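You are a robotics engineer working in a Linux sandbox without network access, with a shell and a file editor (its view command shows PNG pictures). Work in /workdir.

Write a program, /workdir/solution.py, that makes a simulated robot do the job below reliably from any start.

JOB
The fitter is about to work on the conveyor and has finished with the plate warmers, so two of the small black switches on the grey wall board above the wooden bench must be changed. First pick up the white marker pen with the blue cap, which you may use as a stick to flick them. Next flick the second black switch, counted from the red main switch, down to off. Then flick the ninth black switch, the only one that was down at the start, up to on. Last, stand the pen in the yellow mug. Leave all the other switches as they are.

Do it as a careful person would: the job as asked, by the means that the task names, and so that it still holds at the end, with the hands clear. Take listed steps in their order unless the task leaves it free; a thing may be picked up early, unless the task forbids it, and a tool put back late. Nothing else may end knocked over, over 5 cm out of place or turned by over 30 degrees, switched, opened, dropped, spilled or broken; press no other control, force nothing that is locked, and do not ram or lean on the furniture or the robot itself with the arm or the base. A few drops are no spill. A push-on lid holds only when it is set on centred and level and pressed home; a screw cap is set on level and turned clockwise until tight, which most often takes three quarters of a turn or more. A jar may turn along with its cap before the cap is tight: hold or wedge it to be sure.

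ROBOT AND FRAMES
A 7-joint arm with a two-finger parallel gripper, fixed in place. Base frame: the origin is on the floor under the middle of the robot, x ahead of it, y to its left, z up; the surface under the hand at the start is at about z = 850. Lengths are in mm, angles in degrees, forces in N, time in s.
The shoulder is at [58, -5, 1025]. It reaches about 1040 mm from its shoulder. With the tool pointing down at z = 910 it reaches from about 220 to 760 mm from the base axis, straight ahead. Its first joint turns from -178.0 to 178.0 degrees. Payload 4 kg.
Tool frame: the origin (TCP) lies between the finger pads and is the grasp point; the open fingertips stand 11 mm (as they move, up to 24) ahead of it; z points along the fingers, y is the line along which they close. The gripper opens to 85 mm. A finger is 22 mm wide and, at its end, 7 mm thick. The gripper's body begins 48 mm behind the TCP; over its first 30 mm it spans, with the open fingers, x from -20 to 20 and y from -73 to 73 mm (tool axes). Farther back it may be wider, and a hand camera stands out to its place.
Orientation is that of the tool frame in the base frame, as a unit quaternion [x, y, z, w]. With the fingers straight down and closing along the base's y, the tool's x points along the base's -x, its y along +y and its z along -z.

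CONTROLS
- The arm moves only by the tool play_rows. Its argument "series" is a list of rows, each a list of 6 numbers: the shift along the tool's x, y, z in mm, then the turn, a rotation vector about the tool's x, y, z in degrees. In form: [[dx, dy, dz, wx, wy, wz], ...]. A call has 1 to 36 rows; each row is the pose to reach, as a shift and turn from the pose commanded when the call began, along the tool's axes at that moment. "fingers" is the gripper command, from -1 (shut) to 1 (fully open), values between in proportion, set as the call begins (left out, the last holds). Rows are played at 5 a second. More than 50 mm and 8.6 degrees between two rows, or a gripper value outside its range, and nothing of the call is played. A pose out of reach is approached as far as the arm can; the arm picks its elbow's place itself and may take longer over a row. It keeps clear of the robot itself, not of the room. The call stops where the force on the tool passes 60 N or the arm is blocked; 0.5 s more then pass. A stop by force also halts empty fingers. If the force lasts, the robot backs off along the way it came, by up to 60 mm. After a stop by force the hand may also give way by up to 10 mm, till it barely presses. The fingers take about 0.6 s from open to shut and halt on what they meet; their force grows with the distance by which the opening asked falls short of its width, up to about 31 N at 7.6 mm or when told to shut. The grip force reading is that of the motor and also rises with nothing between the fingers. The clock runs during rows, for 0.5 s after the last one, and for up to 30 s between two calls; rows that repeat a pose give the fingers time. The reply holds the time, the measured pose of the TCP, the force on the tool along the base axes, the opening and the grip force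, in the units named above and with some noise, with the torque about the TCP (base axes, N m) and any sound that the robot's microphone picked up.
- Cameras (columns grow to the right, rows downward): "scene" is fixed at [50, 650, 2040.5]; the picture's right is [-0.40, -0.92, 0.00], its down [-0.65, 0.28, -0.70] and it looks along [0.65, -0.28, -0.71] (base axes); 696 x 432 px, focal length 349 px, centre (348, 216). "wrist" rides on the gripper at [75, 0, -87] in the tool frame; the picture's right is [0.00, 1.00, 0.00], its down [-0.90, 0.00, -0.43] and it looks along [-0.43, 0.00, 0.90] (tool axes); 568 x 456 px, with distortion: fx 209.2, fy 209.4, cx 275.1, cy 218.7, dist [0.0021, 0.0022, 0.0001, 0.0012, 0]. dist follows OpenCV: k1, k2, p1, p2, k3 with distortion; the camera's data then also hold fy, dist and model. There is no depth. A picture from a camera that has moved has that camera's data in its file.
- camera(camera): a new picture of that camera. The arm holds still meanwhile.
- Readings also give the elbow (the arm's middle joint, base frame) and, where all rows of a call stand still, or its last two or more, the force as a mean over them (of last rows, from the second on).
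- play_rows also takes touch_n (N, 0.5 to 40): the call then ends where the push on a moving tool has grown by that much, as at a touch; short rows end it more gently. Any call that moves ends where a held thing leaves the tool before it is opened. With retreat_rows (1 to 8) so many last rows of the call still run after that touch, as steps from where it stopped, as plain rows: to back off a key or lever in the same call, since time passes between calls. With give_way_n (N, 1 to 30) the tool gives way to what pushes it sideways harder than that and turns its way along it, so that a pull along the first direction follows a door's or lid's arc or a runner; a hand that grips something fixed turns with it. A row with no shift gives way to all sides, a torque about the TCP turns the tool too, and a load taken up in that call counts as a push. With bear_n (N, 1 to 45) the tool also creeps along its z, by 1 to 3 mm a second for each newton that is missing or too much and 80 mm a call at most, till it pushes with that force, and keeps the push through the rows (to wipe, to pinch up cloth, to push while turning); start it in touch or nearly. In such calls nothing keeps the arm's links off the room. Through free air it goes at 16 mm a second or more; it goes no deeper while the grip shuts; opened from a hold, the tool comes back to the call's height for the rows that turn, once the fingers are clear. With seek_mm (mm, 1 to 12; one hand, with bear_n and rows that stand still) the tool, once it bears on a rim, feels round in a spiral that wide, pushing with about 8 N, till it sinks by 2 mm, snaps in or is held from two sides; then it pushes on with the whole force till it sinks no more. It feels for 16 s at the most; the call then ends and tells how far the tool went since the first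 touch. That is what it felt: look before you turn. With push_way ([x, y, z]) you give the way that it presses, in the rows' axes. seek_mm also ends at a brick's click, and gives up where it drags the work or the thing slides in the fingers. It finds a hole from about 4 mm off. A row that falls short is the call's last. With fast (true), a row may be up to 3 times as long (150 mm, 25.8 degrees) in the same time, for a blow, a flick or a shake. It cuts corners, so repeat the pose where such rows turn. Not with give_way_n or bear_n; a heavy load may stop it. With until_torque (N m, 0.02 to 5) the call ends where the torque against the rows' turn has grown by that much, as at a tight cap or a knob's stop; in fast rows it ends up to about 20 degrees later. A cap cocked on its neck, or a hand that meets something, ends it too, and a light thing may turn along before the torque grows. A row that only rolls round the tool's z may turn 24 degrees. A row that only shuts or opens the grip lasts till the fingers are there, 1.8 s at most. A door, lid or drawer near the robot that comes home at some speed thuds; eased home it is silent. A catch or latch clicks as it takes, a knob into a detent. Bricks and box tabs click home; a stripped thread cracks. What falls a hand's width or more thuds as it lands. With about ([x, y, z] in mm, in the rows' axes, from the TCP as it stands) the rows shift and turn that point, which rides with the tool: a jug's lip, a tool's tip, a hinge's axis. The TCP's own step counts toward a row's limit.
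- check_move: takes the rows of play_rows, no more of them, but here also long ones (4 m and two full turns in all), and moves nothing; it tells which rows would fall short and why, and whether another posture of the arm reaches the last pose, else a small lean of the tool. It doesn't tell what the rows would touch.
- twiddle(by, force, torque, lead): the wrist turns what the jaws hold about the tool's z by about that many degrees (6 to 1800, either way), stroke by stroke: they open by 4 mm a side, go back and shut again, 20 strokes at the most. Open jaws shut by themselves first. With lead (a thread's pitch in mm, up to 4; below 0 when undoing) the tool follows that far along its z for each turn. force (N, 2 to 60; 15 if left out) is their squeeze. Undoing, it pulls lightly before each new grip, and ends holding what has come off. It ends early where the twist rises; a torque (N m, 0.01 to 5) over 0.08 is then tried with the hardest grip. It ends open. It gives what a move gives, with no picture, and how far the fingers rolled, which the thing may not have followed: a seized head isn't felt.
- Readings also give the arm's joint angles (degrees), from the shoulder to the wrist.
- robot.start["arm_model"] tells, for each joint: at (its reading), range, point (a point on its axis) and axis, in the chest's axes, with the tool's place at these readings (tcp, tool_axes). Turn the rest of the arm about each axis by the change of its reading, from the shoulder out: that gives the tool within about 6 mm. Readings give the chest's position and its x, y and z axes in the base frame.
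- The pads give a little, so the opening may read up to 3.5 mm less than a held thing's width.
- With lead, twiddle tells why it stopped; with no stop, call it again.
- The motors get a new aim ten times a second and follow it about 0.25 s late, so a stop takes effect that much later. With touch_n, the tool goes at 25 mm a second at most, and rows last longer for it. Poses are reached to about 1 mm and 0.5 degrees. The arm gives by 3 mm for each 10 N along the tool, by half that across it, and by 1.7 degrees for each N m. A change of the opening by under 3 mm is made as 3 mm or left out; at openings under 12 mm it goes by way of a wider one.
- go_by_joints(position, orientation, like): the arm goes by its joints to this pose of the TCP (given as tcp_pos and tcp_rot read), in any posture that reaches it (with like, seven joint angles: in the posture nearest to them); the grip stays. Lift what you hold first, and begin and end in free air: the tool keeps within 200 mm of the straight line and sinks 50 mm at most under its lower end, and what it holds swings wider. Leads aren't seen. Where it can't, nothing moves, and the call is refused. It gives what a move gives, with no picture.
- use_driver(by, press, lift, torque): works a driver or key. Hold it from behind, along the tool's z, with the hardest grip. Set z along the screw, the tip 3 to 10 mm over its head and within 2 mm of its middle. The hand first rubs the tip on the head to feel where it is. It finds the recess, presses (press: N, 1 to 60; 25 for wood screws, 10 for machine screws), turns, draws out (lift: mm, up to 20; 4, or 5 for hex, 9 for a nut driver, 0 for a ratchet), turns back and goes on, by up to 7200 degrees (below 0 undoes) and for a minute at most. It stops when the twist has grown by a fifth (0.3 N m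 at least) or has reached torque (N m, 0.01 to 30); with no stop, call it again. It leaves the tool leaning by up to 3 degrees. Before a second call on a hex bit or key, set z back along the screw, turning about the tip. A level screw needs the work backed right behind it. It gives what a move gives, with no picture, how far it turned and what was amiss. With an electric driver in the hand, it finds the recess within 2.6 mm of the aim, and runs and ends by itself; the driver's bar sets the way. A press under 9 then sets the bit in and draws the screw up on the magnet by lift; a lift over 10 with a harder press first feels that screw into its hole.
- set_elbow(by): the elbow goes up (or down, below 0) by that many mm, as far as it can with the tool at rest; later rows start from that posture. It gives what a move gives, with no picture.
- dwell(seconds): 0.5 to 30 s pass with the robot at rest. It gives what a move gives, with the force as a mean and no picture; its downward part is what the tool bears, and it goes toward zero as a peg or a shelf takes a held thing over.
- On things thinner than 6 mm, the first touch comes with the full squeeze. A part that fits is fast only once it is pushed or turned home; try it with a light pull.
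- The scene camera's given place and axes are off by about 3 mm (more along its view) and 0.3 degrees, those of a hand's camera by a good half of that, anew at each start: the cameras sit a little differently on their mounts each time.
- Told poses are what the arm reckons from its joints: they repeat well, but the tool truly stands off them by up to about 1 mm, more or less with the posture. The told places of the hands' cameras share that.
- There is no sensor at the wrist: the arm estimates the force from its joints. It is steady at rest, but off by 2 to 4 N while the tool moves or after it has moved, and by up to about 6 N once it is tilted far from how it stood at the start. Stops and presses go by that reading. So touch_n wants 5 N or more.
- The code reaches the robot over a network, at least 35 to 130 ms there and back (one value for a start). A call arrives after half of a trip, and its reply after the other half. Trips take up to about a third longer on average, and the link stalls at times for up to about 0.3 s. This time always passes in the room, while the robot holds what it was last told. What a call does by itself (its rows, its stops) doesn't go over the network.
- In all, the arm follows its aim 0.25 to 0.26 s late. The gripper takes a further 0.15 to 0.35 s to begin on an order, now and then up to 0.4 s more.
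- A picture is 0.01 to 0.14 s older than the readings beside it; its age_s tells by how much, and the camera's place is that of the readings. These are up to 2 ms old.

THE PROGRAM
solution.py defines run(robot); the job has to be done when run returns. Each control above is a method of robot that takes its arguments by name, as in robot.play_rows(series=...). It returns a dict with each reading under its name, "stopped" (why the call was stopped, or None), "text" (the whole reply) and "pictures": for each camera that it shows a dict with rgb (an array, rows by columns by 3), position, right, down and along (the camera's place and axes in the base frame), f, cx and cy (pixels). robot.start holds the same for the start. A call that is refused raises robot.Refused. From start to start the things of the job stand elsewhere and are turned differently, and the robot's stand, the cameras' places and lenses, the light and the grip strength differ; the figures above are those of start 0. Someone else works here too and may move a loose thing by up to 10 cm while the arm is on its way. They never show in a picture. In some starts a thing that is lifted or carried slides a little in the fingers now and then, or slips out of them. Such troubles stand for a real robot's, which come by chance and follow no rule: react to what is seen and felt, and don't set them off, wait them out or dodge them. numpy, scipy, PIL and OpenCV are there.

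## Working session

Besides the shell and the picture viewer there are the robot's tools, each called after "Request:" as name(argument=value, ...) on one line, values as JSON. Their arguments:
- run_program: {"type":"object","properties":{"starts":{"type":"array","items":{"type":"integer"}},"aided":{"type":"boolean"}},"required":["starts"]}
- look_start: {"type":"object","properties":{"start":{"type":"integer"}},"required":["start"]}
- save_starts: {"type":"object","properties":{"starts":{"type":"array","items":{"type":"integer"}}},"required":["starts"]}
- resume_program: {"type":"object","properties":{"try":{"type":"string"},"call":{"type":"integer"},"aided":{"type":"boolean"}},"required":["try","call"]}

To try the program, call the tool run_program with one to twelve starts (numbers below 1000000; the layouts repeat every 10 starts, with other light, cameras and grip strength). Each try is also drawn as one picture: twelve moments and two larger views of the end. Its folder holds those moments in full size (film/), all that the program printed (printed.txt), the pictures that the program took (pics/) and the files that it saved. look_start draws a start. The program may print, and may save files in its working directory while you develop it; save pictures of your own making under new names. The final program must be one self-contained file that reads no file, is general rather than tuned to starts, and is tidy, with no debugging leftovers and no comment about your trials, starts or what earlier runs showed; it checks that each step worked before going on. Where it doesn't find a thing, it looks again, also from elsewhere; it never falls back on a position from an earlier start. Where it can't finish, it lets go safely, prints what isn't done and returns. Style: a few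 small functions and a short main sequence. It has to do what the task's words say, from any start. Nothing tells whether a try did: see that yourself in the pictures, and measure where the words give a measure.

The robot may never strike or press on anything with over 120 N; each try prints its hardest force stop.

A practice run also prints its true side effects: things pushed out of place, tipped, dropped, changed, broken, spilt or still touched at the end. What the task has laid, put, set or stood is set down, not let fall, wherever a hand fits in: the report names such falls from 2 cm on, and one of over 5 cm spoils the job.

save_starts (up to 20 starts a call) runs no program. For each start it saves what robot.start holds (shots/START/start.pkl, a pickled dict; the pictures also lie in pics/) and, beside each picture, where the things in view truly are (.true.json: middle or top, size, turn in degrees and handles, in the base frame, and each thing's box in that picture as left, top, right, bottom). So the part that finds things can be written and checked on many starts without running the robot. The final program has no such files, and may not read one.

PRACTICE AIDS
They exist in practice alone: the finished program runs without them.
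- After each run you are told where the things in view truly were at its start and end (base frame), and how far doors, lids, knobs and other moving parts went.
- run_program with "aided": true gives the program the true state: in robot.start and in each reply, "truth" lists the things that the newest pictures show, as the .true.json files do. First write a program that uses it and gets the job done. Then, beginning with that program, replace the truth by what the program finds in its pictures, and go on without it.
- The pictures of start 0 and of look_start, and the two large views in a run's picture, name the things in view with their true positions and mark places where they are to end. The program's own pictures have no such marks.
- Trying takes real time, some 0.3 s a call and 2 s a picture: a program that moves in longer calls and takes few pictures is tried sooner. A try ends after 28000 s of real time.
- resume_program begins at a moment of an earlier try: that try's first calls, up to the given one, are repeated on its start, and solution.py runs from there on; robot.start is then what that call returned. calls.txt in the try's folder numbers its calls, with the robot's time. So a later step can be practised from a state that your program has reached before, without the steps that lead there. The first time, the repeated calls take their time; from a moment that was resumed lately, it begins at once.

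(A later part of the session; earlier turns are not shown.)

```bash
cd /workdir/dev; sed -n 1,420p old/main_d.py
```

```text
"""Take the marker, flick the 2nd black switch down and the 9th up with it, stand it in the mug.

The pen is gripped crosswise near one end. At the board it is held upright, so that its short end
pushes each switch along the pen's axis; its long end goes into the mug.
The room frame has its origin on the floor under the main switch's pivot: x into the wall, y to
the left, z up. It is measured anew on each run. Lengths are in mm, angles in degrees.
A "place" is x, y and a heading in the base frame; a "pose" is a 4 x 4 matrix.
"""
from functools import partial
from itertools import product

import cv2
import numpy as np
from scipy.ndimage import map_coordinates
from scipy.spatial.transform import Rotation

X, Y, UP = np.eye(3)
BENCH, ROW, PITCH = 850.0, 1435.0, 58.0     # bench top, height and spacing of the switch pivots
PLATE = 6.5                                 # how far behind its pivot a switch's plate lies
BLACK = np.arange(1, 13)                    # the black switches; 0 is the red main switch
TO_OFF, TO_ON = 2, 9
PEN_HALF, PEN_RADIUS = 66.5, 9.0
MUG_RADIUS, MUG_FLOOR, MUG_RIM = 39.0, BENCH + 8, BENCH + 92
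OPENING = 38.0                              # of the empty hand
rng = np.random.default_rng(0)


class Trouble(Exception):
    """A step did not work."""


# ---------------------------------------------------------------- geometry

def unit(v):
    return v / np.linalg.norm(v, axis=-1, keepdims=True)


def turn(axis, degrees):
    return Rotation.from_rotvec(np.multiply.outer(degrees, axis), degrees=True).as_matrix()


def level(degrees):
    """Level unit vectors with these headings."""
    return turn(UP, degrees) @ X


def heading(frame):
    return np.degrees(np.arctan2(frame[1, 0], frame[0, 0]))


def pose(position, x, z):
    """A pose with this x axis and a z axis as near to z as may be."""
    x, y = unit(x), unit(np.cross(z, x))
    return np.vstack([np.column_stack([x, y, np.cross(x, y), position]), [0, 0, 0, 1]])


def shifted(frame, shift):
    return pose(shift, X, UP) @ frame


def apply(frame, points):
    return np.asarray(points) @ frame[:3, :3].T + frame[:3, 3]


def placed(places, points):
    """The points of a model, moved to each of these places."""
    return points @ turn(UP, places[..., 2]).swapaxes(-1, -2) + places[..., None, :] * [1, 1, 0]


def grid(*values):
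    return np.array(list(product(*map(np.atleast_1d, values))), float)


def cylinder(axis, start, end, radius):
    """Corners round both ends of a cylinder along the x or z axis."""
    ring = turn(axis, np.arange(0, 360, 15)) @ (radius * Y)
    return np.vstack([ring + start * axis, ring + end * axis])


def distance(points, low, high, rounding=0.0):
    """Signed distance from points to boxes, each grown by its rounding in the level directions."""
    out = np.maximum(low - points[..., None, :], points[..., None, :] - high)
    beside = np.linalg.norm(np.maximum(out[..., :2], 0), axis=-1) + np.minimum(out[..., :2].max(-1), 0) - rounding
    return np.hypot(np.maximum(beside, 0), np.maximum(out[..., 2], 0)) + np.minimum(np.maximum(beside, out[..., 2]), 0)


def minimise(cost, guesses, spread, rounds=14, size=40):
    """Random search that narrows round the best guess. Returns the best guess and its cost."""
    for k in range(rounds + 1):
        costs = np.array(cost(guesses))
        order = np.argsort(costs)
        best = guesses[order[0]]
        middle = guesses[order[:5]].mean(0) if k else best
        steps = rng.normal(size=(size,) + best.shape) * spread * 0.8 ** k
        guesses = np.concatenate([[best, middle], best + steps * rng.uniform(0.2, 1, (size,) + (1,) * best.ndim)])
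    return best, costs[order[0]]


# ---------------------------------------------------------------- the shapes of things

def levers(numbers, up):
    """The corners of these switches' levers, up or down, in the room frame."""
    return np.array([grid([-32, 0], [-10, 10], [-4.5, 4.5]) @ turn(Y, -30 if on else 30) + [0, -k * PITCH, ROW]
                     for k, on in np.broadcast(numbers, up)])


# Boxes (low corner, high corner) round what the arm keeps clear of: room frame, then base frame.
FURNITURE = np.array([
    [(-464, -890, 0), (86, 210, BENCH)],            # bench
    [(-164, -810, 800), (-4, -410, 950)],           # test pump: tank, cylinder, lever, gauge, knob, hose
    [(-110, -530, 900), (-58, -425, 1110)],
    [(-100, -620, 1050), (-68, -500, 1175)],
    [(-100, -760, 1130), (-68, -620, 1260)],
    [(-160, -765, 900), (-70, -610, 1030)],
    [(-195, -745, 870), (-164, -695, 925)],
    [(-335, -815, 800), (-295, -580, 880)],
    [(-310, -865, 800), (-120, -800, 1010)],
    [(-435, -672, 800), (-373, -426, 868)],         # pliers
    [(-264, -135, 800), (-204, 150, 1120)],         # standpipes
    [(-52, -270, 800), (25, 170, 895)],             # taps: plinth, bodies, spouts
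    [(-50, -248, 800), (20, 150, 1020)],
    [(-142, -228, 905), (-15, 130, 980)],
    [(86, -2000, 0), (300, 2000, 3000)],            # wall
    [(2, -750, 1300), (86, 50, 3000)],              # board and its conduits
    [(-32, -708, 1414), (2, 12, 1456)]], float)     # switches
STAND = np.array([
    [(-80, 155, 700), (-20, 215, 1500)],            # mast and its head
    [(-85, 100, 1480), (60, 260, 1610)],
    [(5, -55, 700), (115, 55, 1060)]], float)       # the arm's own foot

# The hand in the tool frame: as balls (x, y, z, radius), and as the corners of what hides the view.
HAND = np.array([(x, side * y, z, r) for side in (-1, 1) for x, y, z, r in [
    (-5, 21, 16, 7), (5, 21, 16, 7), (0, 22, 0, 12), (0, 30, -16, 13), (0, 40, -30, 13), (0, 48, -48, 12),
    (0, 56, -70, 12), (0, 22, -65, 24), (52, 20, -165, 32)]] + [(0, 0, -100, 42), (0, 0, -140, 45)], float)
HAND_OUTLINE = np.vstack([grid([-12, 12], [-28, 28], 25), grid([-20, 20], [-73, 73], -48)])

PEN_PARTS = [("pale", -PEN_HALF, 17, PEN_RADIUS), ("blue", 17, 57, 10.5), ("pale", 57, PEN_HALF, PEN_RADIUS)]
PEN_PARTS = [(colour, start, end, cylinder(X, start, end, radius)) for colour, start, end, radius in PEN_PARTS]
MUG_BODY = np.vstack([cylinder(UP, BENCH, BENCH, 33), cylinder(UP, BENCH + 10, MUG_RIM, MUG_RADIUS)])
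MUG_HANDLE = [grid([40, 66], [-3, 3], [BENCH + 74, BENCH + 79]), grid([64, 69], [-3, 3], [BENCH + 26, BENCH + 74])]

# What the room looks like: a colour, its weight, points that have it and points beside them that don't.
BENCH_LOOK = [
    ("wood", 3, np.vstack([grid([-440, -350], range(-860, 200, 95), BENCH),
                           grid(range(-260, 20, 90), [-350, 190], BENCH)]),
     np.vstack([grid(-540, range(-860, 200, 115), BENCH), grid(range(-440, 70, 100), [-930, 250], BENCH)])),
    ("red", 1, grid([-150, -115], [-425, -465, -505], 950), grid([-230, -100], -300, BENCH)),      # the pump
    ("yellow", 2, grid(6, range(-535, -160, 41), 1565),                                            # the board's sign
     np.vstack([grid(6, range(-535, -160, 123), [1520, 1610]), grid(6, [-570, -130], [1555, 1575])]))]
BOARD_LOOK = [
    ("red", 1, levers([0], True).mean(1), levers([-1, 1], True).mean(1)),
    ("dark", 2, levers(BLACK, BLACK != TO_ON).mean(1),
     np.vstack([levers(BLACK - 0.5, True).mean(1), grid(0, -PITCH * BLACK, ROW + 50)]))]
BOARD_MIDDLE = -5 * PITCH * Y


def room_at(place):
    """The room frame, given the place of the board's middle."""
    return pose(placed(place, -BOARD_MIDDLE[None])[0], level(place[2]), UP)


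def lying(place):
    """The pose of a pen on the bench, with x toward its cap."""
    return pose([*place[:2], BENCH + PEN_RADIUS], level(place[2]), UP)


# ---------------------------------------------------------------- seeing

def ramp(value, low, high):
    return np.clip((value - low) / (high - low), 0, 1).astype(np.float32) * 2 - 1


def white_of(picture):
    """A picture's colour cast, from the grey things in it."""
    pixels = picture["rgb"].reshape(-1, 3)[::7] + 1.0
    grey = pixels[(pixels.max(1) < 250) & (pixels.min(1) > 35) & (pixels[:, 0] < 1.55 * pixels[:, 2])]
    return np.median(grey / grey.mean(1, keepdims=True), axis=0) if len(grey) else np.ones(3)


class View:
    """A picture as maps of the colours that matter: 1 where a pixel has one, -1 where not, 0 where hidden."""

    def __init__(self, picture, white, hidden=()):
        lens = np.array([[picture["f"], 0, picture["cx"]], [0, picture.get("fy", picture["f"]), picture["cy"]], UP])
        self.eye, self.shape = np.array(picture["position"]), picture["rgb"].shape[:2]
        self.projection = lens @ [picture[axis] for axis in ("right", "down", "along")]
        straighten = cv2.initUndistortRectifyMap(lens, np.array(picture.get("dist", np.zeros(5))), None, lens,
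                                                 self.shape[::-1], cv2.CV_32F)
        rgb = cv2.remap(picture["rgb"], *straighten, cv2.INTER_LINEAR, borderMode=cv2.BORDER_REPLICATE)
        r, g, b = cv2.split(np.log(cv2.GaussianBlur(rgb / white, (0, 0), 0.6) + 6).astype(np.float32))
        shade = cv2.morphologyEx(g, cv2.MORPH_CLOSE, np.ones((41, 41))) - g
        clear = 1 - self.outline(*hidden)
        self.maps = {"blue": ramp(b - g, 0.15, 0.55),
                     "pale": np.minimum(ramp(abs(r - b), 0.55, 0.25), ramp(g, 3.9, 4.4)),
                     "yellow": clear * ramp(g - b - abs(r - g), 0.27, 0.57),
                     "red": clear * ramp(r - 2 * g + b, 0.1, 0.4),
                     "wood": clear * ramp(np.minimum(r - b, 3 * (g - b)), 0.2, 0.45),
                     "dark": clear * ramp(shade, 0.55, 1.15)}

    def pixels(self, points):
        local = (points - self.eye) @ self.projection.T
        return np.clip(local[..., :2] / np.maximum(local[..., 2:], 0.01), -2000, 2000)

    def sample(self, colour, points, blur):
        smooth = cv2.GaussianBlur(self.maps[colour], (0, 0), blur)
        return map_coordinates(smooth, np.moveaxis(self.pixels(points)[..., ::-1], -1, 0), order=1)

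    def outline(self, *solids):
        """The mask of convex solids, each given by its corners."""
        mask = np.zeros(self.shape, np.uint8)
        for corners in solids:
            cv2.fillConvexPoly(mask, cv2.convexHull((16 * self.pixels(corners)).astype(np.int32)), 1, shift=4)
        return mask

    def count(self, colour, mask):
        """The mask's pixels that have the colour, less those that don't."""
        return cv2.mean(self.maps[colour], mask)[0] * cv2.countNonZero(mask)

    def share(self, colour, corners):
        """That count for a solid, over the whole of its outline: 1 if all of it shows in the colour."""
        area = cv2.contourArea(cv2.convexHull(self.pixels(corners).astype(np.float32)))
        return self.count(colour, self.outline(corners)) / (area + 1)

    def spots(self, colour, height):
        """Where the patches of a colour lie if they are at this height, largest first."""
        _, _, sizes, middles = cv2.connectedComponentsWithStats((self.maps[colour] > 0).astype(np.uint8))
        order = [1 + k for k in np.argsort(-sizes[1:, 4]) if sizes[1 + k, 4] > 15]
        rays = np.column_stack([middles[order], np.ones(len(order))]) @ np.linalg.inv(self.projection).T
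        rays = rays[rays[:, 2] < 0]
        return self.eye + rays * (height - self.eye[2]) / rays[:, 2:]


def likeness(views, look, places, blur):
    """How well the views agree with a look, for each place of the board's middle."""
    return sum(sign * weight / 2 * view.sample(colour, placed(places, points - BOARD_MIDDLE), blur).mean(-1)
               for view in views for colour, weight, *both in look for sign, points in zip((1, -1), both))


def find_room(views):
    """The room frame, roughly, from the bench, the pump and the board; or None."""
    for wood in (spot for view in views for spot in view.spots("wood", BENCH)[:2]):
        guesses = grid(range(-300, 301, 50), range(-300, 301, 50), range(0, 360, 5))
        guesses[:, :2] += (wood + 250 * level(guesses[:, 2]))[:, :2]
        place, _ = minimise(lambda p: -likeness(views, BENCH_LOOK, p, 5), guesses, [60, 60, 6], 10, 120)
        place, cost = minimise(lambda p: -likeness(views, BENCH_LOOK + BOARD_LOOK, p, 1.5), place[None],
                               [40, 40, 4], 15, 120)
        if -cost > 4 + len(views):
            return room_at(place)
    return None


def find_board(view, room):
    """The room frame, exactly, from the row of switches seen from near; None unless they count out right."""
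    offsets = grid(range(-70, 71, 7), range(-70, 71, 7), range(-6, 7, 2))
    guesses = [*apply(room, BOARD_MIDDLE)[:2], heading(room)] + offsets
    place, _ = minimise(lambda p: -likeness([view], BOARD_LOOK, p, 4), guesses, [6, 6, 1.5], 8, 120)
    row = levers(BLACK, BLACK != TO_ON)
    fit, _ = minimise(lambda fits: [-view.count("dark", view.outline(*apply(room_at(f[:3]), row + f[3] * UP)))
                                    for f in fits], np.r_[place, 0][None], [5, 3, 1, 3], size=60)
    room = room_at(fit[:3])
    red, states = view.share("red", apply(room, levers([0], True)[0] + fit[3] * UP)), read_switches(view, room)
    return room if red > 0 and all(states.get(k) == (k != TO_ON) for k in range(1, TO_ON + 1)) else None


def read_switches(view, room):
    """For each black switch that the view shows plainly, by its number: whether it is up."""
    steady = levers(np.setdiff1d(BLACK, [TO_OFF, TO_ON]), True)
    shift, _ = minimise(lambda ss: [-view.count("dark", view.outline(*apply(room, steady + s))) for s in ss],
                        grid(0, range(-12, 13, 4), range(-12, 13, 4)), [0, 3, 3], rounds=6)
    shares = [[view.share("dark", lever) for lever in apply(room, levers(k, [True, False]) + shift)] for k in BLACK]
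    return {k: up > down for k, (up, down) in zip(BLACK, shares) if max(up, down) > max(min(up, down) + 0.25, 0)}


def bench_spots(view, room, colour, height):
    """The largest patches of a colour that lie over the bench, outside the pump."""
    spots = view.spots(colour, height)
    feet = apply(np.linalg.inv(room), spots) * [1, 1, 0] + BENCH * UP
    bench, pump = distance(feet, FURNITURE[:2, 0], FURNITURE[:2, 1]).T
    return spots[(bench < 15) & (pump > 0)][:4]


def pen_match(view, pen):
    """For the blue and for the white of a pen in this pose: the colour's count there, and the area."""
    abreast = (view.eye - pen[:3, 3]) @ pen[:3, 0]
    masks, nearer = {"blue": 0, "pale": 0}, np.uint8(0)
    for colour, _, _, corners in sorted(PEN_PARTS, key=lambda part: max(part[1] - abreast, abreast - part[2])):
        mask = view.outline(apply(pen, corners))
        masks[colour], nearer = masks[colour] | (mask & ~nearer), nearer | mask
    return np.array([(view.count(colour, mask), cv2.countNonZero(mask) + 1) for colour, mask in masks.items()])


def find_pen(view, room):
    """The place of the pen lying on the bench, or None."""
    for cap in bench_spots(view, room, "blue", BENCH + PEN_RADIUS):
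        guesses = grid(*cap[:2], range(0, 360, 5))
        guesses[:, :2] -= 37 * level(guesses[:, 2])[:, :2]
        place, _ = minimise(lambda ps: [-pen_match(view, lying(p))[:, 0].sum() for p in ps], guesses, 3)
        counts, areas = pen_match(view, lying(place)).T
        if (counts > 0.5 * areas).all() and areas.min() > 50:
            return place
    return None


def find_held_pen(view, tool, depth):
    """The pose in the tool frame of a pen gripped by its bare end at about this depth, from its cap; or None."""
    def held(offset, pitch, ahead):
        along = turn(Y, pitch) @ X
        return pose(offset * along + ahead * UP, along, UP)

    def blue(fit):
        return pen_match(view, tool @ held(*fit))[0]

    fit, _ = minimise(lambda fits: [5 * (f[2] - depth) ** 2 - blue(f)[0] for f in fits],
                      grid(range(0, 65, 8), range(-70, 61, 10), [depth, depth + 8]), [5, 6, 2])
    count, area = blue(fit)
    return held(*fit) if count > 0.2 * area else None


def fit_mug(view, guess):
    """The place near a guess where the mug's outline covers the yellow best, and the count there."""
    place, cost = minimise(lambda ps: [-view.count("yellow", view.outline(placed(p, MUG_BODY))) for p in ps],
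                           grid(*guess[:2], 0), [20, 20, 0])
    return place, -cost


def find_mug(view, room):
    """The place of the mug, headed toward its handle; or None."""
    for spot in bench_spots(view, room, "yellow", BENCH + 60):
        place, _ = fit_mug(view, spot)
        if view.share("yellow", placed(place, MUG_BODY)) > 0.55:
            beside = ~view.outline(placed(place, MUG_BODY * [1.15, 1.15, 1]))
            return max(grid(*place[:2], range(0, 360, 6)), key=lambda p: view.count(
                "yellow", beside & view.outline(*(placed(p, part) for part in MUG_HANDLE))))
    return None


def mug_is_at(view, place):
    """Whether the mug, of which only a part need show, still stands here."""
    seen, count = fit_mug(view, place)
    return count > 300 and np.linalg.norm(seen[:2] - place[:2]) < 15


def pen_is_in_mug(view, place):
    """Whether a view from above shows the mug, with the pen's colours within its rim."""
    mouth = view.outline(placed(place, cylinder(UP, MUG_RIM, MUG_RIM, MUG_RADIUS - 7))) > 0
    return mug_is_at(view, place) and (np.maximum(view.maps["blue"], view.maps["pale"])[mouth] > 0).mean() > 0.08


# ---------------------------------------------------------------- the arm

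def crowding(gaps):
    return (np.maximum(35 - gaps, 0) ** 2).sum(-1) / 40 + (np.maximum(10 - gaps, 0) ** 2).sum(-1)


class Arm:
    """Kinematics, clearance and motion of the robot, and what it knows of the room."""

    EASY_POSTURE = np.array([0, 10, 0, 90, 0, 45, 0.0])

    def __init__(self, robot):
        self.robot, self.reading, model = robot, robot.start, robot.start["arm_model"]
        chest, wrist = np.array(robot.start["chest position"]), robot.start["pictures"]["wrist"]
        self.zero, self.axes = np.array(model["at"]), unit(np.array(model["axis"]))
        self.pivots, self.limits = np.array(model["point"]) + chest, np.array(model["range"]).T + [[4], [-4]]
        self.tool = pose(model["tcp"] + chest, *np.array(model["tool_axes"])[::2])
        self.aim = self.measured()                  # the pose last commanded
        self.camera, self.white = apply(np.linalg.inv(self.aim), wrist["position"]), white_of(wrist)
        self.room = None                            # the room frame's pose
        self.mug = None                             # the mug's place
        self.pen = None                             # the held pen's pose in the tool frame, x along its long end
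        self.depth = None                           # how far ahead of the TCP the pen was gripped

    def measured(self):
        x, _, z = Rotation.from_quat(self.reading["tcp_rot"]).as_matrix().T
        return pose(self.reading["tcp_pos"], x, z)

    def picture(self, camera="wrist"):
        return self.robot.camera(camera=camera)["pictures"][camera]

    def look(self):
        """A view through the wrist camera. A held pen's pose is measured anew in it."""
        picture, tool = self.picture(), self.measured()
        hidden = [apply(tool, HAND_OUTLINE)]
        if self.pen is not None:
            pen = find_held_pen(View(picture, self.white), tool, self.depth)
            if pen is None:
                raise Trouble("the pen is not where it should be in the fingers")
            self.pen = pen
            hidden.append(apply(tool @ pen, cylinder(X, -PEN_HALF - 3, PEN_HALF + 3, 13)))
        return View(picture, self.white, hidden)

    def forward(self, joints):
        """Tool poses, joint places and joint axes for rows of joint angles."""
        frame, places, axes = np.tile(np.eye(4), (len(joints), 1, 1)), [], []
        for axis, pivot, angles in zip(self.axes, self.pivots, (joints - self.zero).T):
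            places.append(frame[:, :3, :3] @ pivot + frame[:, :3, 3])
            axes.append(frame[:, :3, :3] @ axis)
            frame[:, :3, :3] = frame[:, :3, :3] @ turn(axis, angles)
            frame[:, :3, 3] = places[-1] - frame[:, :3, :3] @ pivot
        return frame @ self.tool, np.stack(places, 1), np.stack(axes, 1)

    def inverse(self, goals, joints, steps):
        """Joint angles near the given ones that reach the goals, and by how much they miss."""
        for _ in range(steps):
            tool, places, axes = self.forward(joints)
            twist = Rotation.from_matrix(goals[:, :3, :3] @ tool[:, :3, :3].swapaxes(1, 2)).as_rotvec()
            miss = np.hstack([goals[:, :3, 3] - tool[:, :3, 3], 300 * twist])
            rates = np.dstack([np.cross(axes, tool[:, None, :3, 3] - places), 300 * axes])
            step = rates @ np.linalg.solve(rates.swapaxes(1, 2) @ rates + 200 * np.eye(6), miss[..., None])
            step = np.degrees(step[..., 0])
            joints = np.clip(joints + step / np.maximum(1, abs(step).max(1, keepdims=True) / 20), *self.limits)
        return joints, np.linalg.norm(miss, axis=1)

    def gaps(self, joints, with_pen=True):
        """The distance from each ball of the arm, hand and pen to each obstacle."""
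        tool, places, _ = self.forward(joints)
        shoulder, elbow, wrist = places[:, 1], places[:, 3], places[:, 5]
        links = np.concatenate([np.linspace(shoulder, elbow, 7)[2:], np.linspace(elbow, wrist, 5)[1:],
                                np.linspace(wrist, tool[:, :3, 3], 6)[1:3]]).swapaxes(0, 1)
        balls = np.vstack([HAND, [*self.camera, 26]])
```

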